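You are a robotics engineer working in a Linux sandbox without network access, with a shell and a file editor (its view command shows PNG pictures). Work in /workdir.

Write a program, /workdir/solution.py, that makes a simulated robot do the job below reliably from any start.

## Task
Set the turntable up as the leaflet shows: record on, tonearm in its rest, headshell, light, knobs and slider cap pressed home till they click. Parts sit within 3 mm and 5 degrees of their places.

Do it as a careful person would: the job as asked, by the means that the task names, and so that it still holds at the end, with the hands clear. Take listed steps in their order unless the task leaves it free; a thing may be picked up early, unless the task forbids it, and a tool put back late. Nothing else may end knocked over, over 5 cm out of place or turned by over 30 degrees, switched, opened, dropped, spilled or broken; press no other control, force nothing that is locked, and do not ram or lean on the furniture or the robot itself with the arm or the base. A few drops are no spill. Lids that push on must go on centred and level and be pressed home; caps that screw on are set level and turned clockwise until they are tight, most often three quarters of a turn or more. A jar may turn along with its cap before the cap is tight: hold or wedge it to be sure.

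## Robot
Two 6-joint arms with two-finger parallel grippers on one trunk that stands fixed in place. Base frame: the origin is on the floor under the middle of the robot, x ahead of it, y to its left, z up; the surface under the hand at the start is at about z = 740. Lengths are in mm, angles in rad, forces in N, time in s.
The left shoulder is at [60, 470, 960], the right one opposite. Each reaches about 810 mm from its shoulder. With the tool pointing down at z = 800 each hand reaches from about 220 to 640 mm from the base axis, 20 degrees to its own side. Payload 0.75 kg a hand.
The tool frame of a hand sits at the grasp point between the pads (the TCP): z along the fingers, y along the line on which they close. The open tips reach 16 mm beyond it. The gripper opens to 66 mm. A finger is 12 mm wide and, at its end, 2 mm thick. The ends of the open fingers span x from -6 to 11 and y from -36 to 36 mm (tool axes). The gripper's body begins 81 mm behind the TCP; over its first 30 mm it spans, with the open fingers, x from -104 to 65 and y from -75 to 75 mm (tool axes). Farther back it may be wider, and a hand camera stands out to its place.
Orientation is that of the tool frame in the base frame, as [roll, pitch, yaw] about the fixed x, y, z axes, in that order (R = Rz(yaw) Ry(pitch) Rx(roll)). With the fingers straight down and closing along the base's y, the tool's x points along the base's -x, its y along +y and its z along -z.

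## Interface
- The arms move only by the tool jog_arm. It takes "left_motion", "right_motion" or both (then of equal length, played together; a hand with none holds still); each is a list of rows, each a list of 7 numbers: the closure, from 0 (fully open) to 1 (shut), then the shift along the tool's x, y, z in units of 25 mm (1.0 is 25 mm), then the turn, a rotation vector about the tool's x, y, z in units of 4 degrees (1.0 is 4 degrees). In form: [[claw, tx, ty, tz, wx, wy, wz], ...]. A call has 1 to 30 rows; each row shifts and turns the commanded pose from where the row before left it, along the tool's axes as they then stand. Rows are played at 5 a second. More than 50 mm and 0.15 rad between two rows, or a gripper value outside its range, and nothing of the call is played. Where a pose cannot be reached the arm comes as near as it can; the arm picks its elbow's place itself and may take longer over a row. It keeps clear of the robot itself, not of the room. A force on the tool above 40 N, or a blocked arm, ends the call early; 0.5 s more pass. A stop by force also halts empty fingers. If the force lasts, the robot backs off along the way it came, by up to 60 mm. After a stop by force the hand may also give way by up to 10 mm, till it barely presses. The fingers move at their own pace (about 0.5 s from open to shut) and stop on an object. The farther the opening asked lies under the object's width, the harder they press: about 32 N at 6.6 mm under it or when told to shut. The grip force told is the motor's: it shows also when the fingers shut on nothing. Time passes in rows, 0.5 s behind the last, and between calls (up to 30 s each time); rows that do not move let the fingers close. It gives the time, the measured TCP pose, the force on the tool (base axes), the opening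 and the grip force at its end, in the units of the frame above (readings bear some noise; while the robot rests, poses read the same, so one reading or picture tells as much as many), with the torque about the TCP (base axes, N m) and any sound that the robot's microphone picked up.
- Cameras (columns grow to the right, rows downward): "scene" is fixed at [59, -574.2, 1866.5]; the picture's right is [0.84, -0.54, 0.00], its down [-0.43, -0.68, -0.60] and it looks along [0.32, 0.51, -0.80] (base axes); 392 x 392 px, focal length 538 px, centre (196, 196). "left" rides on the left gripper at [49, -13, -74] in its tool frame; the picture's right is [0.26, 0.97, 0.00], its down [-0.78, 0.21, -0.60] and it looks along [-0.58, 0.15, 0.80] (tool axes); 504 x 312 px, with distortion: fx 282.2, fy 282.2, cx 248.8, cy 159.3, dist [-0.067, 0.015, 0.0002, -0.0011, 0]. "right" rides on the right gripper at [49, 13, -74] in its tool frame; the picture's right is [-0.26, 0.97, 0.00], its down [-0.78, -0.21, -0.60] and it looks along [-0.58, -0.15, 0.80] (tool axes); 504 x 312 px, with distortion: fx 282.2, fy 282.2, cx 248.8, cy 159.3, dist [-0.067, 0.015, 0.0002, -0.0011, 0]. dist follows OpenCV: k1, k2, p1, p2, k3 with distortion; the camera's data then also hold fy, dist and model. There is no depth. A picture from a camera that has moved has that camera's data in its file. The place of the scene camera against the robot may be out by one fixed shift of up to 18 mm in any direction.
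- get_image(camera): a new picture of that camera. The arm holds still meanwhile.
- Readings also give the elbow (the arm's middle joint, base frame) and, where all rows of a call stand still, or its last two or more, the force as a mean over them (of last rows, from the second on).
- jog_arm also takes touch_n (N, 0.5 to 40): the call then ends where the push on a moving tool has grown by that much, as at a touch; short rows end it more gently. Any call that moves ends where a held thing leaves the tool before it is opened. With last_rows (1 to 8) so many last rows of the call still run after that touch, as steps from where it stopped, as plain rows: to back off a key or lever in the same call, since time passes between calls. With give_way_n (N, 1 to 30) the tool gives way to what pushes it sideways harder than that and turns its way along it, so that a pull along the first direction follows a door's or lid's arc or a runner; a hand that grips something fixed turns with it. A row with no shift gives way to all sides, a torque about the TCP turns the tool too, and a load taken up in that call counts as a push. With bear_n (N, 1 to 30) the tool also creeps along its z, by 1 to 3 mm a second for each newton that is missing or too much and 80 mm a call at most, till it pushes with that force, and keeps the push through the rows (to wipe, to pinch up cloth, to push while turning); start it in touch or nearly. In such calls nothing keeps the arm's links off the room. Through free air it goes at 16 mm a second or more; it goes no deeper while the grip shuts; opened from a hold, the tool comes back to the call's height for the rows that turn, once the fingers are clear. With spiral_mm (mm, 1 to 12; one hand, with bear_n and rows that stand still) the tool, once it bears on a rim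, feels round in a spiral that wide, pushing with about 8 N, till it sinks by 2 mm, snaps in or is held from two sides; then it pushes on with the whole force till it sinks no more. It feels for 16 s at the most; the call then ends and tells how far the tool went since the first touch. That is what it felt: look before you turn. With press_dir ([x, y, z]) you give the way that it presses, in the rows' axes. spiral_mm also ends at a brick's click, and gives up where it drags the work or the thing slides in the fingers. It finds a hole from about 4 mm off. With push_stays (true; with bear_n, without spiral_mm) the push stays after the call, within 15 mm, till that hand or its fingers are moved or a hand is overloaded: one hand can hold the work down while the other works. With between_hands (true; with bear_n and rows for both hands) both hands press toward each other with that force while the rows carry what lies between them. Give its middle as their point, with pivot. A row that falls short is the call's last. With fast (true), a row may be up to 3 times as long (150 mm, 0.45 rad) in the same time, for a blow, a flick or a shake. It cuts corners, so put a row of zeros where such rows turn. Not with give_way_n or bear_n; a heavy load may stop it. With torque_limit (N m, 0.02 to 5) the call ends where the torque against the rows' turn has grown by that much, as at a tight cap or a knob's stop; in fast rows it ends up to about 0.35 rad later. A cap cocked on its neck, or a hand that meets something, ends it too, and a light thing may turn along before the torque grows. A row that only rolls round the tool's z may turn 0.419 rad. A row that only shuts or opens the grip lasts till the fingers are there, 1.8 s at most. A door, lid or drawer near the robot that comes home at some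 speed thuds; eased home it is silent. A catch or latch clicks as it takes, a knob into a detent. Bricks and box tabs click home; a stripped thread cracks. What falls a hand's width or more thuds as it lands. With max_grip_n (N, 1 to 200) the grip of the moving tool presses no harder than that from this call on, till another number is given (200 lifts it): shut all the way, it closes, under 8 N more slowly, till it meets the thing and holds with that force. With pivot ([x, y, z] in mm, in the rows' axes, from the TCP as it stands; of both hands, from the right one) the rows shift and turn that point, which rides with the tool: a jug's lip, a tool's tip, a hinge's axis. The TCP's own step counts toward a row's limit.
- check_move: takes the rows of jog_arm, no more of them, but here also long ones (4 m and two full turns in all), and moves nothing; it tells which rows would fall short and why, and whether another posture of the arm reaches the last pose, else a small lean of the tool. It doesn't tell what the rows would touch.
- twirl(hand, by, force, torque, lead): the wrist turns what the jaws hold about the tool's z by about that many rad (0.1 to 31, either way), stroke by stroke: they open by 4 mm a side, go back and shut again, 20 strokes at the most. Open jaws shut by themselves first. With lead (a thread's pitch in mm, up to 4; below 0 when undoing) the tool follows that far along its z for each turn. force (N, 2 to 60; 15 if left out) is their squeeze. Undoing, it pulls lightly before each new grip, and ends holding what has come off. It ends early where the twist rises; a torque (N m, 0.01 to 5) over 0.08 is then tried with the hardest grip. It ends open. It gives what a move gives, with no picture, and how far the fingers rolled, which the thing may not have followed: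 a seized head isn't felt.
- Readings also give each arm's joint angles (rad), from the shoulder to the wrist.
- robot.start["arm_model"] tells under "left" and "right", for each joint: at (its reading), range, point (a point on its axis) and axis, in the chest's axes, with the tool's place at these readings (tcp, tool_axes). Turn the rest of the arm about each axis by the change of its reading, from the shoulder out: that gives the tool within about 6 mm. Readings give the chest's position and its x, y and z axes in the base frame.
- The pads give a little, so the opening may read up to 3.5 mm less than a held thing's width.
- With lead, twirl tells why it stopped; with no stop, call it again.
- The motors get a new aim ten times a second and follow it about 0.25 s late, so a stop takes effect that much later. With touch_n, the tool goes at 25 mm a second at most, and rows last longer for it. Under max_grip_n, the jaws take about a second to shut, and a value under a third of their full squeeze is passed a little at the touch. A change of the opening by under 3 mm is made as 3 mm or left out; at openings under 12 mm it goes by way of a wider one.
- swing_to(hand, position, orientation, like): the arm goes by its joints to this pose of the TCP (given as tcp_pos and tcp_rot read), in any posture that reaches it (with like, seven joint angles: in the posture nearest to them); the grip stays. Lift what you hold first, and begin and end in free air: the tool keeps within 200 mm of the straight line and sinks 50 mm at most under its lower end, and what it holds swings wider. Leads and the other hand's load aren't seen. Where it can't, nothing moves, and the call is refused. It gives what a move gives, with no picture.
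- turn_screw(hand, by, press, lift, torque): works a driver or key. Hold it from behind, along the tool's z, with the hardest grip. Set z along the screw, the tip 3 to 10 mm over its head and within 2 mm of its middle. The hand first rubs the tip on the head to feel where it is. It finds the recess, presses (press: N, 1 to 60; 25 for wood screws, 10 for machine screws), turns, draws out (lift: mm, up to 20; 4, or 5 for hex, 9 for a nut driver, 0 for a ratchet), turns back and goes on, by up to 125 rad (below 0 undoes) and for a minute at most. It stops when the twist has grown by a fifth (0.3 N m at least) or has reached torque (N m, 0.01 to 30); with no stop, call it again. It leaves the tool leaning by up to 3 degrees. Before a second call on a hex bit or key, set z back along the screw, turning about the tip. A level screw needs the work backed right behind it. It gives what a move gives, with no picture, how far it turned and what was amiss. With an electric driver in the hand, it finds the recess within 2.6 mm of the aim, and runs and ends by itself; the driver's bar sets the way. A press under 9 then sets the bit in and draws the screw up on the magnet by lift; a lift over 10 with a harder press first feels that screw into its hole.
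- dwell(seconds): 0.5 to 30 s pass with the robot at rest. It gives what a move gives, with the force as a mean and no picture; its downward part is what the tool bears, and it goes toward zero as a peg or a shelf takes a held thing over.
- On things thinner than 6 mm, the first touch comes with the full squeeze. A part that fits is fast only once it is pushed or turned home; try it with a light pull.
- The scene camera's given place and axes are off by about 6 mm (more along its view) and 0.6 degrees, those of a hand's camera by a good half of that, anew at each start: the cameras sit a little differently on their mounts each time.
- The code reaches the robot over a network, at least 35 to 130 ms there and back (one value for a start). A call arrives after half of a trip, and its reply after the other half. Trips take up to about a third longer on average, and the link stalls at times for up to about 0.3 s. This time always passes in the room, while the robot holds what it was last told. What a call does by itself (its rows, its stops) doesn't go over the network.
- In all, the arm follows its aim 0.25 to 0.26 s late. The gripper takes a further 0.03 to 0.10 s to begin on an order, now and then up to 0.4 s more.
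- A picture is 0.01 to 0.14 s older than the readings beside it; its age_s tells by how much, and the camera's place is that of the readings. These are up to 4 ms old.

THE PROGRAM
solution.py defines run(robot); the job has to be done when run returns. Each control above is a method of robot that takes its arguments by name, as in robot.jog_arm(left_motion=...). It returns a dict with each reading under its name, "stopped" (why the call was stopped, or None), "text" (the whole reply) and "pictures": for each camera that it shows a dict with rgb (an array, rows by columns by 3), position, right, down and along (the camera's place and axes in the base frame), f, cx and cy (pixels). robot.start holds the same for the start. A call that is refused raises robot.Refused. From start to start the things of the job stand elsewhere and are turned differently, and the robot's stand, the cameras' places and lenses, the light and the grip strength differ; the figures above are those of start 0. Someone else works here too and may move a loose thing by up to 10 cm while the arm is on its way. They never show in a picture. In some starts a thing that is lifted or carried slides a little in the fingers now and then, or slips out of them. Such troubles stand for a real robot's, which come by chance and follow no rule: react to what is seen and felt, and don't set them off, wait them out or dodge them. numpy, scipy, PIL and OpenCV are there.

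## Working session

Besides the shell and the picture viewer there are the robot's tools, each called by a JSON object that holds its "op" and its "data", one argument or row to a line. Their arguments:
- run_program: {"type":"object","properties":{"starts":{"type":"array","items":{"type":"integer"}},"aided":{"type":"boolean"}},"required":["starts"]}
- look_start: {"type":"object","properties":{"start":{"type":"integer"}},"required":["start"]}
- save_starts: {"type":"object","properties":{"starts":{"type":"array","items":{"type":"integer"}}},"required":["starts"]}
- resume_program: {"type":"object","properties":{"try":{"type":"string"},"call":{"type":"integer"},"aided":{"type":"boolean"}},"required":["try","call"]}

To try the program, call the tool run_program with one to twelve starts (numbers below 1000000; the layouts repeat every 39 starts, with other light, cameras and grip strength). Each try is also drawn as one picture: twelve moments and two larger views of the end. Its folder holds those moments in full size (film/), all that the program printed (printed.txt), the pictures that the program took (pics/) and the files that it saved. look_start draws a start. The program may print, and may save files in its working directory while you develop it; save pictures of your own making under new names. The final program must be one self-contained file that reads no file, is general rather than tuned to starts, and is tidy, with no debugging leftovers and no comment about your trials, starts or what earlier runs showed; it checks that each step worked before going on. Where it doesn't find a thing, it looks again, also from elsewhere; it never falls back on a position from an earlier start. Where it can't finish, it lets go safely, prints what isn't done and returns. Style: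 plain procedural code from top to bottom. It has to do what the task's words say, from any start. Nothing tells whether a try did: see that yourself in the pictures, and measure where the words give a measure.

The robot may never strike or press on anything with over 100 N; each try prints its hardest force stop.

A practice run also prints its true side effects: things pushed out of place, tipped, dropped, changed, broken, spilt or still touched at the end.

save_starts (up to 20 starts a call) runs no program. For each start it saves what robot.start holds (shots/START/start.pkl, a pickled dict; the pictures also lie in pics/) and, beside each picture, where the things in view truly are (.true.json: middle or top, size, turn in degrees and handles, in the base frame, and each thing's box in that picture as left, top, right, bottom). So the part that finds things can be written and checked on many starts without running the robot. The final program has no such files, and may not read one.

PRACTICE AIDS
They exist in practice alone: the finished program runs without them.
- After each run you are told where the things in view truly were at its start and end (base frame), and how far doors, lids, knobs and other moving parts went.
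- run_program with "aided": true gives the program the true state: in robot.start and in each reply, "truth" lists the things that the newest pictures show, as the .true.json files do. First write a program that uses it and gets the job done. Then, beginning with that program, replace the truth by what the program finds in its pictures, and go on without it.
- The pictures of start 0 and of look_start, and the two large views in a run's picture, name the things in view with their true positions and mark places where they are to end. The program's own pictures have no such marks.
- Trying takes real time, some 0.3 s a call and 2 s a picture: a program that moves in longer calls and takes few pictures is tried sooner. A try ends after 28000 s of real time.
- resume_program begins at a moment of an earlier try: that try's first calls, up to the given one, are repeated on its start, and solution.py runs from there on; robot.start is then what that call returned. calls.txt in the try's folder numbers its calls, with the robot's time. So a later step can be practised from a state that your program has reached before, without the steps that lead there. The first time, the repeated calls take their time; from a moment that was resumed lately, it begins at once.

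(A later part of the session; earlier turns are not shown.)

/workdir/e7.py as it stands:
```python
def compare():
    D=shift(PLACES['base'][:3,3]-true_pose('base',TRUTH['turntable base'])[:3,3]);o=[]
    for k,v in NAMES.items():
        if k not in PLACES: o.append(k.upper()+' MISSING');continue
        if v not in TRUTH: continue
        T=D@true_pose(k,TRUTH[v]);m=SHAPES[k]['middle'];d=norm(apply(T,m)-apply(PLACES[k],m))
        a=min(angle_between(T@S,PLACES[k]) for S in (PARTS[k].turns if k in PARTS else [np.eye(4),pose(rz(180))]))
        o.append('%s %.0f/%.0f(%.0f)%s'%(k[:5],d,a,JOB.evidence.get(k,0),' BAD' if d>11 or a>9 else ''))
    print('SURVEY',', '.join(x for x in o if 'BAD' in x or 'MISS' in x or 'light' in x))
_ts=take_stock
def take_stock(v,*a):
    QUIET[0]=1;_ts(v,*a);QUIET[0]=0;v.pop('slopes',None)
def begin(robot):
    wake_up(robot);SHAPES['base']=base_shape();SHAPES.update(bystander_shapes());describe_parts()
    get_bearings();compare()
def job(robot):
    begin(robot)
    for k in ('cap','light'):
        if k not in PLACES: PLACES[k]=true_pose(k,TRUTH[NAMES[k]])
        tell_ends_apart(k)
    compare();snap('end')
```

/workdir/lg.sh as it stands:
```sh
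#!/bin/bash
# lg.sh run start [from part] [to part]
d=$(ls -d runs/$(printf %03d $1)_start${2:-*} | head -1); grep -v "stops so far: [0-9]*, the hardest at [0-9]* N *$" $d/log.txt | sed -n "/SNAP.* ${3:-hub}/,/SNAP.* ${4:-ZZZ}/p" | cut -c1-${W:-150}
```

```bash
cd /workdir; cat src/70_plan.py src/80_handle.py
```

```text
# ---------------------------------------------------------------- choosing hands and holds
# A stop is a pose of a part, with all the stances in which a hand can hold it there.
# A leg takes the part from one stop to another in one hand and with one hold.

def seat_poses(name):
    """Poses in which a part may be brought to its seat. A disc comes in a little aslant and is let go above it."""
    part, seat = PARTS[name], PLACES["base"] @ PARTS[name].seat
    if name in DISCS:
        return np.array([seat @ pose(rz(turn)) @ shift(0, 0, 10) @ pose(ry(-slant)) @ flip
                         for turn in range(0, 360, 5) for slant in (3, 6) for flip in part.turns[[0, 36]]])
    if name == "platter":
        return np.array([seat @ pose(rz(turn)) @ T for turn in range(0, 120, 10) for T in part.turns])
    return seat @ part.turns


def askew_tools(name, tools):
    """Tool poses that meet a part a little askew, so that it turns as the fingers shut, and what they cost."""
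    tips, found = tools @ shift(TIP - [0, 0, 5]), [(tools, 0.0)]
    for angle in (-13, -7, 7, 13):
        found.append((tips @ pose(rx(angle)) @ shift([0, 0, 5] - TIP), 2 + abs(angle) / 3))
    for angle in (-36, -24, -12, 12, 24, 36) if name in ("light", "cap") else ():
        turned_tips = tips.copy()
        turned_tips[..., :3, :3] = rz(angle) @ tips[..., :3, :3]
        found.append((turned_tips @ shift([0, 0, 5] - TIP), 2 + abs(angle) / 6))
    return found


def make_stop(name, holds, poses, leave, seat=False, askew=False):
    """The reachable stances for a part in any of the poses, from which it can be taken away by the shift leave."""
    exact, found = poses[None] @ holds[:, None], []
    for tools, price in askew_tools(name, exact) if askew else [(exact, 0.0)]:
        wrist = tools[..., 2, 3] - 97 * tools[..., 2, 2] - 60 * np.abs(tools[..., 2, 1])
        hold, turn = np.nonzero((tools[..., 2, 2] < 0.1) & (wrist > TABLE + 10) & (seat | (np.abs(tools[..., 2, 1]) < 0.3)))
        tools = tools[hold, turn]
        extra = price + (np.arccos(np.clip(-tools[:, 2, 2], -1, 1)) / 0.9) ** 2
        extra += (name not in DISCS) * (1 if seat else 30) * exact[hold, turn, 2, 1] ** 2
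        extra += 12 * (seat and PARTS[name].host == "tonearm") * (tools[:, :3, 0] @ unit(leave) < 0.3)
        for (h, hand), side in product(enumerate(ARMS), (1, -1)):
            q = np.array([rough_joints(hand, T, side) for T in (tools, tools @ shift(0, 0, -STANDOFF), shift(leave) @ tools)])
            room = joint_room(hand, q).min(0) - (np.ptp(q, axis=0).max(1) > 0.8)
            bend = (q[..., 2] * JOINT_SIGNS[hand][2]).min(0)
            cost = extra + 2 * np.exp(-np.maximum(room, 0) / 0.12) + 3 * np.exp((0.35 - bend) / 0.3) + 0.25 * np.abs(q[0, :, 3])
            k = np.flatnonzero(room > 0.02)
            found.append((h * len(holds) + hold[k], cost[k], tools[k], poses[turn[k]], q[1, k], q[2, k], np.full(len(k), price > 0)))
    stop = dict(zip(("way", "cost", "tool", "pose", "back", "away", "askew"), map(np.concatenate, zip(*found))))
    return SimpleNamespace(**stop, opening=np.zeros(len(stop["way"])), leave=leave, seat=seat)


def check_stance(name, stop, k, hand, width):
    """Settles how far the fingers open in a stance, and adds to its cost for passing close to other things."""
    T, options = stop.tool[k], []
    path = np.array([T @ shift(0, 0, -back) for back in (0, 10, 24, STANDOFF)] + [moved(T, stop.leave)])
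    forearm = clearance(forearm_centres(link_frames(hand, stop.back[k][None])), FOREARM_RADIUS)[0]
    skew = np.abs(np.sin(np.arccos(np.abs(T[:3, 1] @ stop.pose[k][:3, :3]).max().clip(0, 1)))) * stop.askew[k]
    for play_room, price in ((16, 0), (8, 0.5 if stop.seat else 1.5)):
        opening = min(FULL_OPENING, width + play_room + 30 * skew)
        gap = min(hand_clearance(hand, path, opening, [name]).min(), forearm)
        options.append((price + 3 * np.exp(-gap / 2) if gap > 0.3 else np.inf, opening))
        if options[0][0] < 1.2:
            break
    price, stop.opening[k] = min(options)
    stop.cost[k] += price


def free_spots(name):
    """A few spots spread over the table at which a part can be set down."""
    grid = np.array([(x, y, TABLE + 12) for x in range(235, 560, 15) for y in range(-345, 346, 15)], float)
    gaps = clearance(grid[:, None], np.array([SHAPES[name]["radius"] + 5]), [name], table=False)
    edges = ConvexHull(JOB.bare_table).equations
    gaps = np.minimum(gaps, -(grid[:, :2] @ edges[:, :2].T + edges[:, 2]).max(1) - SHAPES[name]["radius"])
    spots = []
    for aim in ((300, 0), (330, 130), (330, -130), (360, 260), (360, -260), (450, 240), (450, -240)):
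        k = np.argmin(norm(grid[:, :2] - aim) - 5 * gaps + 1000 * (gaps < 5))
        if gaps[k] >= 5 and all(norm(grid[k, :2] - other[:2]) > 50 for other in spots):
            spots.append(grid[k] - [0, 0, 12])
    return spots


def staging_poses(name):
    part = PARTS[name]
    for spot, rest in product(free_spots(name), () if name in DISCS else SHAPES[name]["rests"]):
        centred = moved(rest, -(rest[:3, :3] @ SHAPES[name]["middle"]) * [1, 1, 0])
        for turn in range(0, 360, 360 if len(part.turns) > 6 and abs(rest[2, 2]) > 0.9 else 30):
            yield pose(rz(turn), spot) @ centred


def best_route(name, stops, widths, prices, held=None):
    """The cheapest chain of legs from the first stop to the second, by way of the others."""
    def cheapest(stop):
        costs = np.full(2 * len(widths), np.inf)
        np.minimum.at(costs, stop.way, stop.cost)
        return costs + np.tile(prices, 2) / 2

    costs = np.array([cheapest(stop) for stop in stops])
    if held:
        costs[0] = np.where(np.arange(costs.shape[1]) == held, 0, np.inf)
    while True:
        to_go, routes = np.full(len(stops), np.inf), [[] for _ in stops]
        to_go[1] = 0
        for _ in range(3):
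            onward = (costs + to_go[:, None])[1:]
            ends, total = onward.argmin(0) + 1, costs + onward.min(0) + LEG_COST
            routes = [[(a, ends[w], w)] + routes[ends[w]] if total[a, w] < to_go[a] else routes[a]
                      for a, w in enumerate(total.argmin(1))]
            to_go = np.minimum(to_go, total.min(1))
        legs, settled = [], True
        for a, b, way in routes[0]:
            hand, hold = list(ARMS)[way // len(widths)], way % len(widths)
            ends = []
            for i in (a, b)[bool(held) and a == 0:]:
                stop = stops[i]
                k = np.argmin(np.where(stop.way == way, stop.cost, np.inf))
                if not stop.opening[k]:
                    check_stance(name, stop, k, hand, widths[hold])
                    costs[i], settled = cheapest(stop), False
                ends.append(SimpleNamespace(**{key: getattr(stop, key)[k] for key in STANCE_KEYS}, leave=stop.leave, seat=stop.seat))
            legs.append(SimpleNamespace(hand=hand, hold=hold, start=ends[0], end=ends[-1]))
        if settled:
            return to_go[0], legs


def plan_legs(name, hand=None, by_way_of_table=False):
    """The legs that bring a part to its seat, from where it lies or from the hand that has it."""
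    part, lift = PARTS[name], UP * (42 if name in DISCS else 22)
    holds, widths, prices, held = part.holds, part.widths, part.costs, None
    if hand:
        holds, widths, prices = np.r_[holds, [inv(ARMS[hand].hold)]], np.r_[widths, ARMS[hand].width + 2], np.r_[prices, 0]
        held = (list(ARMS).index(hand) + 1) * len(holds) - 1
    seat = make_stop(name, holds, seat_poses(name), PLACES["base"][:3, :3] @ part.way * -(part.engaged + part.hover), seat=True)
    seat.cost[seat.way == held] += 100 * by_way_of_table
    start = np.zeros((0, 4, 4)) if hand else PLACES[name] @ part.turns
    stops = [make_stop(name, holds, start, lift), seat]
    cost, legs = best_route(name, stops, widths, prices, held)
    if cost > 2 * LEG_COST + 3:
        stops[0] = make_stop(name, holds, start, lift, askew=True)
        stops += [make_stop(name, holds, T @ part.turns, lift) for T in staging_poses(name)]
        for stop in stops[2:] if hand else ():
            stop.cost[(stop.way % len(holds) == len(holds) - 1) & (stop.way != held)] = np.inf
        cost, legs = best_route(name, stops, widths, prices, held)
    trace("plan", name=name, cost=cost, legs=legs)
    if not legs:
        raise Setback(f"there is no way to bring the {name} to its place")
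    return legs


# ---------------------------------------------------------------- picking up and putting down

def check_hold(hand):
    """Makes sure that the part is still between the fingers, and measures how it sits there."""
    arm, view = ARMS[hand], take_picture(hand)
    if arm.held not in DISCS and arm.width < 3 or not sight_held(view, hand):
        raise Setback(f"the {arm.held} isn't in the fingers as it should be")
    return view


def pick_up(name, leg):
    hand, arm, stance = leg.hand, ARMS[leg.hand], leg.start
    park(OTHER[hand])
    set_opening(hand, stance.opening)
    go_to(hand, stance.tool @ shift(0, 0, -STANDOFF), stance.back)
    PLACES[name] = stance.pose
    sight_lying(take_picture(hand), name)
    T = PLACES[name] @ inv(stance.pose) @ stance.tool
    if norm(T[:3, 3] - stance.tool[:3, 3]) > 12 or angle_between(T, stance.tool) > 15:
        raise Setback(f"the {name} has been moved")
    arm.retreat = T @ shift(0, 0, -STANDOFF)
    glide(hand, T @ shift(0, 0, -16), pace=8)
    settle(hand, T @ shift(0, 0, -16), TIP, 1.8, T[:3, 2])
    glide(hand, T, pace=5)
    settle(hand, T, TIP, 1.3)
    trace("settled", miss=gap_between(tool_pose(hand), T, TIP))
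    set_opening(hand, 0)
    trace("shut", width=arm.width, wanted=PARTS[name].widths[leg.hold], miss=gap_between(tool_pose(hand), T, TIP))
    if abs(arm.width + 1.5 - PARTS[name].widths[leg.hold]) > 4.5:
        set_opening(hand, stance.opening)
        raise Setback(f"the fingers didn't shut on the {name} as they should")
    arm.held, arm.hold, arm.retreat = name, inv(tool_pose(hand)) @ PLACES[name], moved(tool_pose(hand), stance.leave)
    forget(name)
    JOB.handled.add(name)
    arm.mishaps = 0
    withdraw(hand)
    check_hold(hand)


def ease_off(hand):
    """Takes away the push that a hand has built up."""
    arm = ARMS[hand]
    play(hand, np.linspace(arm.aim, aim_for(hand, arm.q, 0), 5)[1:])


def release(hand, opening):
    arm = ARMS[hand]
    JOB.ends_known.add(arm.held)
    PLACES[arm.held], JOB.evidence[arm.held], arm.held = tool_pose(hand) @ arm.hold, LEAST_EVIDENCE, None
    set_opening(hand, opening)


def let_go(hand, opening):
    """Opens the fingers and draws them back."""
    ease_off(hand)
    release(hand, opening)
    ARMS[hand].retreat = tool_pose(hand) @ shift(0, 0, -STANDOFF)
    withdraw(hand)


def lower_onto_table(hand, T, opening):
    ARMS[hand].retreat = tool_pose(hand)
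    glide(hand, moved(T, 4 * UP), pace=6)
    glide(hand, moved(T, -1.5 * UP), pace=3, free=False)
    trace("down", miss=gap_between(tool_pose(hand), T, TIP))
    let_go(hand, opening)


def set_down(name, leg):
    """Stands a part on the table, to take it anew."""
    hand, stance = leg.hand, leg.end
    go_to(hand, moved(stance.tool, stance.leave), stance.away)
    check_hold(hand)
    lower_onto_table(hand, stance.pose @ inv(ARMS[hand].hold), stance.opening)
    sight_lying(take_picture(hand), name)


def put_aside(hand):
    """Puts what a hand holds down on a free spot, whichever way up."""
    arm = ARMS[hand]
    points = np.vstack([apply(arm.hold, SHAPES[arm.held]["points"]), finger_shape(arm.width + 12)["points"]])
    poses = np.array([pose(R, spot + (32 - (points @ R[2]).min()) * UP)
                      for spot in free_spots(arm.held) for R in downward_turns(hand, spot)]).reshape(-1, 4, 4)
    T = go_to_best(hand, poses, 5 * poses[:, 2, 2] + 5 * np.abs(poses[:, 2, 1]), 15)
    if T is None:
        raise Setback(f"there is no room to put the {arm.held} down")
    lower_onto_table(hand, moved(T, -29 * UP), arm.width + 12)


# ---------------------------------------------------------------- seating the parts

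def seat_frame(view, name):
    """The base as the picture shows it, shifted by as much as the part that takes the named one sits off its place."""
    base, host = sight_base(view), PARTS[name].host
    if host not in JOB.seated:
        return base
    nominal, T = PARTS[host].seat, base @ JOB.seated[host]
    tilt = 0.004 if PARTS[host].round else 0.025
    found = measure(view, host, T, T @ shift(0, 0, 8), [0.3, 0.3, 0.4, tilt, tilt, 0.012], tries=600)
    actual = inv(base) @ found.T if found.good else JOB.seated[host]
    trace("host", change=step_of(inv(nominal) @ actual))
    return base @ (shift(actual[:3, 3] - nominal[:3, 3]) if PARTS[host].round else actual @ inv(nominal))


def come_close(hand, entry, way, nose, hover):
    """Comes up to the entry in steps that all go the same way, so that no joint has to turn back at the end."""
    ARMS[hand].retreat = moved(entry, -way * (hover + 4))
    for left in (0.5 * hover, 0):
        glide(hand, moved(entry, -way * left), pace=4)
    settle(hand, entry, nose, 0.7, way, tries=10)
    trace("close", miss=gap_between(tool_pose(hand), entry, nose))


def wiggle(hand, T, nose, way, radius):
    """Bears lightly on a rim at T while the nose twists and rubs across the hole, each time in a new direction."""
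    q, steps = exact_joints(hand, T, ARMS[hand].q), np.arange(29)
    J = jacobian(hand, q, nose)
    spots = radius * np.sin(steps * np.pi / 4)[:, None] * np.c_[np.cos(0.14 * steps), np.sin(0.14 * steps)]
    moves = np.c_[spots @ np.linalg.svd(way[None])[2][1:], np.outer(0.012 * radius * np.sin(steps * np.pi / 7), way)]
    path = q + moves @ np.linalg.pinv(J).T
    aims = aim_for(hand, path[1:], np.tanh(np.diff(path, axis=0) / 0.0007))
    play(hand, aims + COMPLIANCE * (4 * way @ J[:3]), rest=2)


def push_in(hand, T, nose, way, slack):
    """Slides a part onto its seat at T, a few mm at a time, till no more than the slack is left."""
    def left():
        return gap_between(tool_pose(hand), T, nose)[:3] @ way

    radii = [1.6, 2.2, 2.2, 3, 3]
    while left() > slack and JOB.part not in JOB.clicked:
        goal = max(left() - 6, 0)
        glide(hand, moved(T, -way * goal), pace=3, free=False)
        if left() > max(goal + 2.5, slack):
            trace("stuck", goal=goal, left=left(), miss=gap_between(tool_pose(hand), moved(T, -way * left()), nose))
            if not radii:
                raise Setback("the part doesn't go in")
            wiggle(hand, moved(T, -way * left()), nose, way, radii.pop(0))
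    trace("in", left=left(), miss=gap_between(tool_pose(hand), T, nose))


def press(hand, T, point, way, most, lean=np.zeros(3)):
    """Pushes harder step by step, keeping the point in line with T, till something clicks or gives way."""
    arm = ARMS[hand]
    for force in np.arange(2.5, most + 1, 2.5):
        J, gap = jacobian(hand, arm.q, point), gap_between(tool_pose(hand), T, point)
        left = gap[:3] @ way
        if JOB.part in JOB.clicked or left < -4:
            break
        gap[:3] -= left * way
        step = COMPLIANCE * (2.5 * (way + lean) @ J[:3]) + 0.6 * np.linalg.pinv(J) @ gap
        if play(hand, arm.aim + np.outer([0.5, 1], step), rest=3)["stopped"]:
            break
    trace("press", n=force, left=gap_between(tool_pose(hand), T, point)[:3] @ way, miss=gap_between(tool_pose(hand), T, point), force=arm.force)


def bear_down(hand, tops, prices, force):
    """Presses with the shut fingertips on the best of some points of the base's frame. Tells whether it reached one."""
    set_opening(hand, 0)
    base, turns = PLACES["base"], downward_turns(hand, apply(PLACES["base"], tops[0]))
    poses = np.array([pose(R, top + 12 * UP - R @ TIP) for top in apply(base, tops) for R in turns])
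    costs = np.repeat(prices, len(turns)) + 8 * poses[:, 2, 2] + 4 * np.abs(poses[:, 2, 1])
    over = go_to_best(hand, poses, costs, 6)
    if over is None:
        return False
    T = moved(sight_base(take_picture(hand)) @ inv(base) @ over, -12 * UP)
    come_close(hand, moved(T, 4 * UP), -UP, TIP, 8)
    glide(hand, moved(T, -UP), pace=3, free=False)
    press(hand, T, TIP, -UP, force)
    return True


def lift_off(hand):
    if ARMS[hand].retreat is not None:
        ease_off(hand)
        withdraw(hand)


def press_from_above(name):
    """Presses a part that stands on its seat home with the shut fingertips."""
    top = apply(JOB.seated[name], (0, 0, SHAPES[name]["points"][:, 2].max()))
    for hand in nearer_first(PLACES[name][:3, 3]):
        park(OTHER[hand])
        if bear_down(hand, [top], [0], 32.5):
            lift_off(hand)
            return
    raise Setback(f"no hand reaches the top of the {name}")


def trim_weight(hand, T, way):
    """Slides the counterweight along its stub till the camera sees it at its place."""
    for _ in range(8):
        base = seat_frame(check_hold(hand), "counterweight")
        left = ((base @ PARTS["counterweight"].seat)[:3, 3] - (tool_pose(hand) @ ARMS[hand].hold)[:3, 3]) @ way
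        trace("trim", left=left)
        if abs(left) < 0.9:
            break
        goal = moved(T, way * ((tool_pose(hand)[:3, 3] - T[:3, 3]) @ way + left))
        settle(hand, goal, apply(ARMS[hand].hold, (0, 0, 0)), 0.7, tries=5, free=False)


def plug_headshell(hand, T, nose, way):
    """Presses the headshell home while the other hand keeps the base from sliding."""
    other = OTHER[hand]
    trace("holding", ok=bear_down(other, BRACE_SPOTS, np.abs(BRACE_SPOTS[:, 0] - PIVOT[0]) / 60, 17.5))
    press(hand, T, nose, way, 27.5, lean=-0.25 * UP)
    ease_off(hand)
    lift_off(other)
    if "headshell" not in JOB.clicked:
        raise Setback("the headshell didn't click")


def sight_seated(view, name):
    """Measures a part that has been let go on its seat, and notes it as a piece of the turntable."""
    base, part = sight_base(view), PARTS[name]
    found = measure(view, name, PLACES[name], shift(PLACES[name][:3, 3]), [2, 2, 2, 0.04, 0.04, 0.04])
    off = apply(inv(base) @ found.T, SHAPES[name]["middle"]) - apply(part.seat, SHAPES[name]["middle"])
    trace("result", off=off, tilt=np.degrees(np.arccos(min(1, abs((base @ part.seat)[:3, 2] @ found.T[:3, 2])))))
    if found.count > 25 and found.support < 0.45:
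        raise Missing(name)
    if norm(off) > (12 if part.clicks else 4.5):
        PLACES[name] = found.T
        raise Setback(f"the {name} is {norm(off):.0f} mm off its place")
    JOB.evidence.pop(name)
    JOB.seated[name] = inv(base) @ found.T
    note_base()


def seat_part(name, leg):
    hand, arm, stance, part = leg.hand, ARMS[leg.hand], leg.end, PARTS[name]
    seat, hover = inv(PLACES["base"]) @ stance.pose, inv(PLACES["base"]) @ moved(stance.tool, stance.leave)
    go_to(hand, PLACES["base"] @ hover @ shift(0, 0, -25), stance.away)
    glide(hand, sight_base(take_picture(hand)) @ hover, pace=8)
    base = seat_frame(check_hold(hand), name)
    T, way, nose = base @ seat @ inv(arm.hold), base[:3, :3] @ part.way, apply(arm.hold, part.nose)
    come_close(hand, moved(T, -way * (part.engaged + 1.5)), way, nose, min(part.hover, 12) - 1.5)
    push_in(hand, T, nose, way, min(part.engaged - 3.5, 7.5) if part.clicks else 2.5)
    if name == "counterweight":
        trim_weight(hand, T, way)
    elif name == "headshell" and name not in JOB.clicked:
        plug_headshell(hand, T, nose, way)
    else:
        press(hand, T, nose, way, 27.5 if part.clicks else 5)
    let_go(hand, stance.opening)
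    sight_seated(take_picture(hand), name)


def lay_disc(name, leg):
    """Lowers a disc over the spindle, guided by the other hand's camera."""
    hand, arm, stance, part = leg.hand, ARMS[leg.hand], leg.end, PARTS[name]
    watcher, middle = OTHER[hand], apply(inv(PLACES["base"]) @ stance.pose, (0, 0, 1))

    def look(sizes):
        view = take_picture(watcher)
        base = seat_frame(view, name)
        found = measure(view, name, tool_pose(hand) @ arm.hold, tool_pose(hand) @ shift(0, 0, 85), sizes)
        trace("disc", change=step_of(inv(tool_pose(hand)) @ found.T @ inv(arm.hold)), off=(inv(base @ part.seat) @ found.T)[:3, 3])
        if not found.good:
            raise Setback(f"the {name} isn't in the fingers as it should be")
        arm.hold = inv(tool_pose(hand)) @ found.T
        hole = apply(arm.hold, (0, 0, 1))
        return moved(stance.tool, apply(base, middle) - apply(stance.tool, hole)), hole

    go_to(hand, moved(stance.tool, stance.leave + 25 * UP), stance.away)
    glide(hand, moved(stance.tool, stance.leave), pace=8)
    check_hold(hand)
    if not watch(watcher, apply(PLACES["base"], (-30, 5, DECK + 40)), 270):
        raise Setback("the spindle can't be watched")
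    T, hole = look([4, 2, 4, 0.04, 0.01, 0.04])
    come_close(hand, moved(T, UP * (part.engaged + 1.5)), -UP, hole, 10)
    T, hole = look([1, 1, 1, 0.01, 0.01, 0.01])
    settle(hand, moved(T, UP * (part.engaged + 1.5)), hole, 0.6, UP, tries=10)
    push_in(hand, T, hole, -UP, 3.5)
    let_go(hand, 14)
    PLACES[name] = PLACES["base"] @ part.seat
    sight_seated(take_picture(watcher), name)
```

```bash
cd /workdir; cat src/90_job.py dbg.py; cat d3.py d4.py p0.py
```

```text
# ---------------------------------------------------------------- the job

def is_done(name):
    return name in JOB.seated and (name in JOB.clicked or not PARTS[name].clicks)


def take_a_step(name):
    """Does the next thing that brings a part nearer to its place."""
    hand = holder(name)
    if name in JOB.seated:
        press_from_above(name)
        if name not in JOB.clicked:
            JOB.evidence[name] = LEAST_EVIDENCE
            del JOB.seated[name]
            raise Setback(f"the {name} didn't click")
        JOB.seated[name] = PARTS[name].seat
        note_base()
    elif not hand and name not in PLACES:
        look_for(name, JOB.last_seen.get(name, PLACES["base"])[:3, 3])
    elif not hand:
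        if name in ("cap", "light") and name not in JOB.ends_known:
            tell_ends_apart(name)
        pick_up(name, plan_legs(name)[0])
    else:
        leg = plan_legs(name, hand, by_way_of_table=ARMS[hand].mishaps > 1)[0]
        (set_down if not leg.end.seat else lay_disc if name in DISCS else seat_part)(name, leg)


def regroup(setback):
    """Takes the hands out of close quarters and finds out what they still hold."""
    for hand, arm in sorted(ARMS.items(), key=lambda item: not item[1].held):
        lift_off(hand)
        arm.mishaps += 1
        if arm.held and not sight_held(take_picture(hand), hand):
            name = arm.held
            if arm.width > 3:
                put_aside(hand)
            else:
                release(hand, FULL_OPENING)
            forget(name)
    if isinstance(setback, Missing) and str(setback) == "base":
        for hand in ARMS:
            park(hand)
        look_for_base(PLACES["base"][:3, 3])
    elif isinstance(setback, Missing):
        forget(str(setback))


def fit_part(name):
    """Works on a part till it sits in its place, and tries again after each setback."""
    JOB.part, setback, setbacks = name, None, 0
    for _ in range(40):
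        try:
            if setback:
                pending, setback = setback, None
                regroup(pending)
            if is_done(name):
                return
            take_a_step(name)
        except Setback as trouble:
            trace("SETBACK", why=repr(trouble))
            setback, setbacks = trouble, setbacks + 1
            if setbacks > 8:
                break
    raise Setback(f"the {name} couldn't be fitted ({setback})")


def stand_clear():
    """Puts down what the hands still hold and takes them away."""
    for hand, arm in ARMS.items():
        with suppress(Setback):
            lift_off(hand)
            if arm.held:
                put_aside(hand)
        with suppress(Setback):
            park(hand)


def run(robot):
    wake_up(robot)
    SHAPES.update(bystander_shapes(), base=base_shape())
    describe_parts()
    try:
        get_bearings()
        for name in PARTS:
            fit_part(name)
    except Setback as setback:
        print("Stopped:", setback)
    stand_clear()
    undone = [name for name in PARTS if not is_done(name)]
    print("Not done: " + ", ".join(undone) if undone else "The turntable is set up.")

# ================= development aids
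import pickle, time
QUIET=[0];LOG=[];TRUTH={}
_print=print
def print(*a):
    with open('log.txt','a') as f: _print(*a,file=f)
np.set_printoptions(precision=2,suppress=True,linewidth=200)
def fmt(x):
    if isinstance(x,np.ndarray): return '['+' '.join('%.1f'%(v*(57.3 if len(x)==6 and i>2 and fmt.rad else 1)) for i,v in enumerate(x))+']'
    return '%.1f'%x if isinstance(x,float) else str(x)
def trace(tag,view=None,found=None,**k):
    head='%4d %4.0f '%(JOB.robot.n,JOB.reply['clock'])
    if tag=='plan':
        lean=lambda T:np.degrees(np.arccos(-T[2,2]))
        print(head+'PLAN %s %.1f'%(k['name'],k['cost']-LEG_COST*len(k['legs'])),'+'.join('%s%s%.0f/%.0f(%s)'%(l.hand[0].upper(),'*'*int(l.start.askew),lean(l.start.tool),lean(l.end.tool),'cam below' if l.end.tool[2,0]<0 else 'cam above') for l in k['legs']));return
    o=[]
    if QUIET[0] and found is not None and tag!='base': return
    for a,b in k.items(): fmt.rad=a in('miss','change');o.append(a+' '+fmt(b))
    if found is not None: o.insert(0,'v%d support %.2f count %d surprise %.1f'%(view['i'],found['support'],found['count'],found.get('surprise',0)));view.setdefault('fits',[]).append((tag,found))
    print(head+tag,*o)
def snap(label):
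    n=JOB.robot.n;print('SNAP',n,label)
    pickle.dump((n,{h:dict(vars(a)) for h,a in ARMS.items()},{k:v for k,v in vars(JOB).items() if k not in('robot','reply')},PLACES,TRUTH),open('snap%d.pkl'%n,'wb'))
def restore(robot,path):
    n,A,J,P,T=pickle.load(open(path,'rb'));robot.n=n;JOB.robot=robot;vars(JOB).update(J);PLACES.update(P);TRUTH.update(T)
    for h,a in A.items(): ARMS[h]=SimpleNamespace(**{'aim_is_sure':True,**a})
    SHAPES['base']=base_shape();SHAPES.update(bystander_shapes());describe_parts();take_readings(robot.start)
class Spy:
    def __init__(s,r): s.r=r;s.start=r.start;s.Refused=r.Refused;s.n=0;s.note(r.start)
    def note(s,r):
        for t in r.get('truth') or []:
            old=TRUTH.get(t['name']);mine=[k for k,v in NAMES.items() if v==t['name']]
            if old and not (t['name']==NAMES.get(getattr(JOB,'part',None)) and JOB.part in JOB.handled):
                d=np.subtract(t['centre'],old['centre'])
                if norm(d)>2.5: print('     MOVED',s.n,t['name'],d,'turn %.0f'%wrap(t['yaw']-old['yaw']),'tilt',t['tilt'])
            TRUTH[t['name']]=t
    def __getattr__(s,name):
        def f(**k):
            r=getattr(s.r,name)(**k);s.note(r);s.n+=1
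            if name=='check_move': return r
            extra=[l for l in r['text'].split('\n') if not l.startswith(('clock','left','right','chest','truth')) and name!='get_image']
            extra=[l for l in extra if 'since the first touch' not in l and 'stops so far' not in l]
            if extra or r['stopped']: print('     call',s.n,name,*[e[:150] for e in extra or [r['stopped']]],r.get('heard',''))
            LOG.append(('call',dict(n=s.n,name=name,args=k,r={a:b for a,b in r.items() if a not in('pictures','text')})))
            return r
        return f
_mv=make_view
def make_view(hand,picture):
    v=_mv(hand,picture);v['n']=JOB.robot.n;v['i']=sum(t=='view' for t,_ in LOG);v['truth']=dict(TRUTH);v['places']=dict(PLACES);v['cam']=camera_pose(hand)
    for t,o in LOG:
        if t=='view' and 'live' in o and o['i']<v['i']-1: o.pop('live').pop('slopes',None)
    LOG.append(('view',dict({a:b for a,b in v.items() if a!='image'},fits=v.setdefault('fits',[]),live=v)));return v
def save():
    for t,v in LOG:
        if t=='view':
            v.pop('live',None)
    import resource;print('RSS',resource.getrusage(0).ru_maxrss//1000,'CPU %.0f'%time.process_time())
    pickle.dump((LOG,{h:dict(vars(a)) for h,a in ARMS.items()},JOB.sightings,JOB.stands),open('log.pkl','wb'))
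NAMES={'hub':'spindle hub','platter':'platter','slipmat':'slipmat','adapter':'single adapter','record':'vinyl record','tonearm':'tonearm','counterweight':'counterweight','headshell':'headshell','red knob':'red knob','yellow knob':'yellow knob','blue knob':'blue knob','cap':'slider cap','light':'target light','rack':'record rack','tray':'parts block','leaflet':'leaflet','base':'turntable base'}
def true_pose(name,t):
    y=t['yaw'];c=np.array(t['centre']);R=rz(y)
    if name in('base','rack','tray','leaflet'): return pose(R,[c[0],c[1],TABLE])
    if name=='platter': R=rz(y+30)
    if t['tilt']>45:
        if name in('slipmat','record','counterweight'): R=rz(y)@rx(90)
        if name=='cap': R=rz(y+90)@rx(90)@rz(90)
        if name=='light': R=rz(y+90)@rx(90)
    m=SHAPES[name]['middle']*([0,1,1] if name=='headshell' else 1)
    T=pose(R,c-R@m)
    low=apply(T,SHAPES[name]['points'])[:,2].min()
    if abs(low-TABLE)<2: T[2,3]+=TABLE-low
    return T
def true_off(name):
    if NAMES[name] not in TRUTH: return
    B=true_pose('base',TRUTH['turntable base']);t=TRUTH[NAMES[name]];m=SHAPES[name]['middle']*([0,1,1] if name=='headshell' else 1)
    print('     TRUE',name,apply(inv(B),t['centre'])-apply(PARTS[name].seat,m),'tilt',t['tilt'],'yaw %.0f'%wrap(t['yaw']-TRUTH['turntable base']['yaw']))
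_run=run
def run(robot):
    robot=Spy(robot)
    try:
        R=open('/workdir/resume.txt').read().split()
        if R:
            restore(robot,'/workdir/runs/%s/snap%s.pkl'%(R[0],R[1]))
            try:
                for name in list(PARTS)[int(R[2]):int(R[3])]: fit_part(name)
            except Setback as e: print('STOPPED',e)
            stand_clear()
        else: _run(robot)
        if TRUTH:
            robot.get_image(camera='scene');print('END')
            for name in JOB.seated: true_off(name)
    finally: save()
_fit_part=fit_part
def fit_part(name):
    snap(name);JOB.part=name;_fit_part(name);true_off(name)
_ts=take_stock
def take_stock(v,*a):
    QUIET[0]=1;_ts(v,*a);QUIET[0]=0;v.pop('slopes',None)
_swing=swing
def swing(hand,q,h=3):
    try: _swing(hand,q,h)
    except Setback as e:
        if 'refused' in str(e) and h==0:
            arm=ARMS[hand];P=tool_pose(hand,np.linspace(arm.aim,q,9),true=False)
            print('REFUSED',arm.q,q,ARMS[OTHER[hand]].q,P[:,:3,3].round().tolist())
            print(JOB.robot.check_move(**{hand+'_motion':[[0.0,*(step_of(inv(a)@b)/ROW_UNITS).tolist()] for a,b in zip(P,P[1:])]})['text'])
        raise
_play=play
def play(hand,aims,rest=3,**o):
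    arm=ARMS[hand];a,q=arm.aim.copy(),arm.q.copy();r=_play(hand,aims,rest,**o)
    LOG.append(('play',dict(n=JOB.robot.n,hand=hand,a0=a,q0=q,a1=arm.aim.copy(),q1=arm.q.copy(),rows=len(aims),o=o,bias=arm.bias.copy(),force=arm.force)));return r
import pickle,json,glob,time,sys
exec(''.join(open(f).read() for f in sorted(glob.glob('src/*.py'))))
from show import rundir,sheet
np.set_printoptions(precision=2,suppress=True,linewidth=200)
exec('def draw'+open('d2.py').read().split('def draw')[1])
def trace(*a,**k): pass
def getrun(run=None):
    LOG,A,JOB.sightings,JOB.stands=pickle.load(open(rundir(run)+'/log.pkl','rb'))[:4]
    for h,a in A.items(): ARMS[h]=SimpleNamespace(**a)
    V=[v for t,v in LOG if t=='view']
    for v in V: v['image']=v['rgb'].astype(np.float32)
    return V,[v for t,v in LOG if t=='call']
def crop_at(v,X,half,out=300,im=None,k=1):
    u=project(v,apply(inv(v['T']),X));im=v['rgb'][:,:,::-1].copy() if im is None else im
    M=np.array([[1,0,-((u[0]+.5)*k-half*k)],[0,1,-((u[1]+.5)*k-half*k)]])*out/(2*half*k)
    return cv2.warpAffine(im,M,(out,out),flags=cv2.INTER_CUBIC)
from d3 import *
exec(open('truthmap.py').read())
TRUTH={}
def load_snap(run,n):
    n,A,J,P,T=pickle.load(open(rundir(run)+'/snap%d.pkl'%n,'rb'));vars(JOB).update(J);PLACES.clear();PLACES.update(P);TRUTH.update(T)
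    for h,a in A.items(): ARMS[h]=SimpleNamespace(**a)
    if not PARTS: SHAPES['base']=base_shape();SHAPES.update(bystander_shapes());describe_parts()
def why(hand,q):
    c,r=arm_spheres(hand,q[None]);o={'floor/trunk':clearance(c,r,list(PLACES))[0]}
    for k in PLACES: o[k]=clearance(c,r,[j for j in PLACES if j!=k],table=False)[0]
    o['all']=arm_clearance(hand,q[None])[0]
    return {k:round(float(v),1) for k,v in o.items() if v<25}
from d3 import *
exec(open('truthmap.py').read())
def load_start(n):
    st=pickle.load(open(f'shots/{n}/start.pkl','rb'));T={}
    for f in glob.glob(f'shots/{n}/pics/*.true.json'):
        for t in json.load(open(f))['things']: T[t['name']]=t
    return st,T
def setup(n):
    st,T=load_start(n);wake_up(SimpleNamespace(start=st))
    if not PARTS: SHAPES['base']=base_shape();SHAPES.update(bystander_shapes());describe_parts()
    for k,v in NAMES.items():
        if v in T: PLACES[k]=true_pose(k,T[v])
    return st,T
if __name__=='__main__':
    import d3
    def tr(tag,name,cost,legs):
        lean=lambda T:np.degrees(np.arccos(-T[2,2]))
        print('%s %.0f'%(name[:4],cost-LEG_COST*len(legs)),'+'.join('%s%s%.0f/%.0f'%(l.hand[0].upper(),'*'*int(l.start.askew),lean(l.start.tool),lean(l.end.tool)) for l in legs),end=' | ')
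    d3.trace=tr
    for n in map(int,sys.argv[1:]):
        setup(n);t0=time.time();print(n,PLACES['base'][:2,3],'%.0f'%heading(PLACES['base'][:3,0]),end=': ')
        for k in PARTS:
            if k in PLACES:
                try: plan_legs(k)
                except Setback as e: pass
            else: print(k,'unseen',end=' | ')
            PLACES[k]=PLACES['base']@PARTS[k].seat
        print('%.0fs'%(time.time()-t0),flush=True)
```

```bash
cd /workdir; W=170 ./lg.sh 38 40 platter | head -70; cat d2.py | sed -n '/def draw/,$p'; cat sv.py; cat s1.py
```

```text
SNAP 106 platter
 106  174 PLAN platter 2.4 L15/15(cam above)
 113  183 platter v30 support 0.82 count 576 surprise 1.2
     call 116 jog_arm stops so far: 1, the hardest at 52 N stopped in row 2 (left hand): the force on the tool passed its limit at 52 N (the readings are from after the s
 116  188 SETBACK why Setback('the hand was stopped: stopped in row 2 (left hand): the force on the tool passed its limit at 52 N (the readings are from after the stop); 
 118  193 PLAN platter 1.9 L15/15(cam above)
 122  196 platter v31 support 0.83 count 575 surprise 0.8
     call 126 jog_arm stops so far: 2, the hardest at 52 N stopped in row 2 (left hand): the force on the tool passed its limit at 50 N (the readings are from after the s
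 126  203 SETBACK why Setback('the hand was stopped: stopped in row 2 (left hand): the force on the tool passed its limit at 50 N (the readings are from after the stop); 
 128  207 PLAN platter 1.8 L15/15(cam above)
 132  210 platter v32 support 0.81 count 573 surprise 0.1
     call 137 jog_arm stops so far: 3, the hardest at 52 N stopped in row 5 (left hand): the force on the tool passed its limit at 42 N (the readings are from after the s
 137  217 SETBACK why Setback('the hand was stopped: stopped in row 5 (left hand): the force on the tool passed its limit at 42 N (the readings are from after the stop); 
 139  222 PLAN platter 1.8 L15/15(cam above)
 143  225 platter v33 support 0.81 count 566 surprise 0.3
     call 145 jog_arm stops so far: 4, the hardest at 52 N stopped in row 4 (left hand): the force on the tool passed its limit at 48 N (the readings are from after the s
 145  229 SETBACK why Setback('the hand was stopped: stopped in row 4 (left hand): the force on the tool passed its limit at 48 N (the readings are from after the stop); 
 147  233 PLAN platter 1.8 L15/15(cam above)
 151  236 platter v34 support 0.83 count 572 surprise 0.4
     call 153 jog_arm stops so far: 5, the hardest at 52 N stopped in row 5 (left hand): the force on the tool passed its limit at 42 N (the readings are from after the s
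 153  240 SETBACK why Setback('the hand was stopped: stopped in row 5 (left hand): the force on the tool passed its limit at 42 N (the readings are from after the stop); 
 155  244 PLAN platter 1.8 L15/15(cam above)
 159  248 platter v35 support 0.83 count 569 surprise 0.4
     call 162 jog_arm stops so far: 6, the hardest at 52 N stopped in row 5 (left hand): the force on the tool passed its limit at 45 N (the readings are from after the s
 162  252 SETBACK why Setback('the hand was stopped: stopped in row 5 (left hand): the force on the tool passed its limit at 45 N (the readings are from after the stop); 
 164  256 PLAN platter 1.8 L15/15(cam above)
 168  260 platter v36 support 0.85 count 576 surprise 0.7
     call 171 jog_arm stops so far: 7, the hardest at 52 N stopped in row 2 (left hand): the force on the tool passed its limit at 48 N (the readings are from after the s
 171  265 SETBACK why Setback('the hand was stopped: stopped in row 2 (left hand): the force on the tool passed its limit at 48 N (the readings are from after the stop); 
 173  269 PLAN platter 1.8 L15/15(cam above)
 177  273 platter v37 support 0.84 count 572 surprise 0.3
     call 181 jog_arm stops so far: 8, the hardest at 52 N stopped in row 2 (left hand): the force on the tool passed its limit at 52 N (the readings are from after the s
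 181  279 SETBACK why Setback('the hand was stopped: stopped in row 2 (left hand): the force on the tool passed its limit at 52 N (the readings are from after the stop); 
 183  283 PLAN platter 1.8 L15/15(cam above)
 187  287 platter v38 support 0.82 count 580 surprise 0.6
     call 192 jog_arm stops so far: 9, the hardest at 52 N stopped in row 2 (left hand): the force on the tool passed its limit at 46 N (the readings are from after the s
 192  294 SETBACK why Setback('the hand was stopped: stopped in row 2 (left hand): the force on the tool passed its limit at 46 N (the readings are from after the stop); 
Stopped: the platter couldn't be fitted (the hand was stopped: stopped in row 2 (left hand): the force on the tool passed its limit at 46 N (the readings are from after t
Not done: platter, slipmat, adapter, record, tonearm, counterweight, headshell, red knob, yellow knob, blue knob, cap, light
END
     TRUE hub [ 0.77 -0.44 -1.75] tilt 0 yaw 20
RSS 170 CPU 43
def draw(view,res,k=2,crop=None,im=None):
    if im is None: im=cv2.resize(view['rgb'][:,:,::-1],None,fx=k,fy=k,interpolation=cv2.INTER_CUBIC)
    if 'line' in res:
        at=project(view,apply(res['T'],res['line']['X']))
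        for p,g in zip(at,res['good']):
            x,y=np.rint((p+.5)*k-.5).astype(int)
            cv2.circle(im,(x,y),0 if k<3 else 1,(0,255,0) if g>.5 else (255,0,255),-1)
    if crop is not None: im=im[int(crop[1]*k):int(crop[3]*k),int(crop[0]*k):int(crop[2]*k)]
    return im
def asres(view,form,T,bl=()):
    l=outline(view,form,T,bl);return dict(T=T,line=l,good=np.ones(len(l['X'])))
def tcp(r,h): return pose(Rotation.from_euler('xyz',r[h+'_tcp_rot']).as_matrix(),r[h+'_tcp_pos'])
# sv.py run view:name ... -> crops with fits drawn
from d4 import *
run=sys.argv[1];V,C=getrun(run)
if not PARTS: SHAPES['base']=base_shape();SHAPES.update(bystander_shapes());describe_parts()
ims=[];lab=[]
for a in sys.argv[2:]:
    i,_,name=a.partition(':');v=V[int(i)]
    if not name:
        im=None
        for tag,f in v.get('fits',[]): im=draw(v,f,2,im=im)
        ims.append(cv2.resize(v['rgb'][:,:,::-1],None,fx=2,fy=2,interpolation=cv2.INTER_CUBIC) if im is None else im);lab.append(a);continue
    tag,f=[x for x in v['fits'] if x[0].startswith(name)][-1]
    X=apply(f['T'],SHAPES[tag]['middle']);half=max(25,1.4*SHAPES[tag]['radius']*v['f']/X[2])
    ims.append(crop_at(v,apply(v['T'],X),half,330,draw(v,f,4),4));lab.append(a)
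big=ims[0].shape[1]>400
sheet(ims,'v/a.png',(2 if len(ims)>1 else 1) if big else min(4,len(ims)),0.65 if big and len(ims)>1 else 1,lab)
# s1.py run : replay take_stock
from d4 import *
import d3
def prep(run):
    V,C=getrun(run)
    if not PARTS: SHAPES['base']=base_shape();SHAPES.update(bystander_shapes());describe_parts()
    JOB.seated={};JOB.ends_known=set();JOB.last_seen={};JOB.handled=set();JOB.evidence={};JOB.bare_table=np.zeros((0,2));JOB.table_colour=140*TABLE_TINT
    PLACES.clear();PLACES['base']=JOB.stands[-1];TRUTH.clear();TRUTH.update(V[-1]['truth'])
    for v in V: v['fits']=[]
    return V
exec('def compare'+open('e7.py').read().split('def compare')[1].split('_ts=')[0])
if __name__=='__main__':
    V=prep(sys.argv[1])
    def tr(tag,view,found):
        view['fits'].append((tag,found))
        if tag in sys.argv[2:]: print('  v',view['i'],tag,'%.2f %d ev %.0f'%(found['support'],found['count'],found['evidence']),(view['T']@found['T'])[:3,3].round())
    d3.trace=tr
    V=[v for v in V if v["T"][2,3]>1090][-14:]
    for v in V: take_stock(v,THINGS);v.pop('slopes',None)
    for v in V: take_stock(v,[name for name in THINGS if name not in PLACES or name == "rack"]);v.pop('slopes',None)
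    compare()
```

```bash
cd /workdir; python sv.py 38_40 30:platter 33:platter && cp v/a.png v/a1.png; python sv.py 38_48 30 
```

```text
(no output)
```

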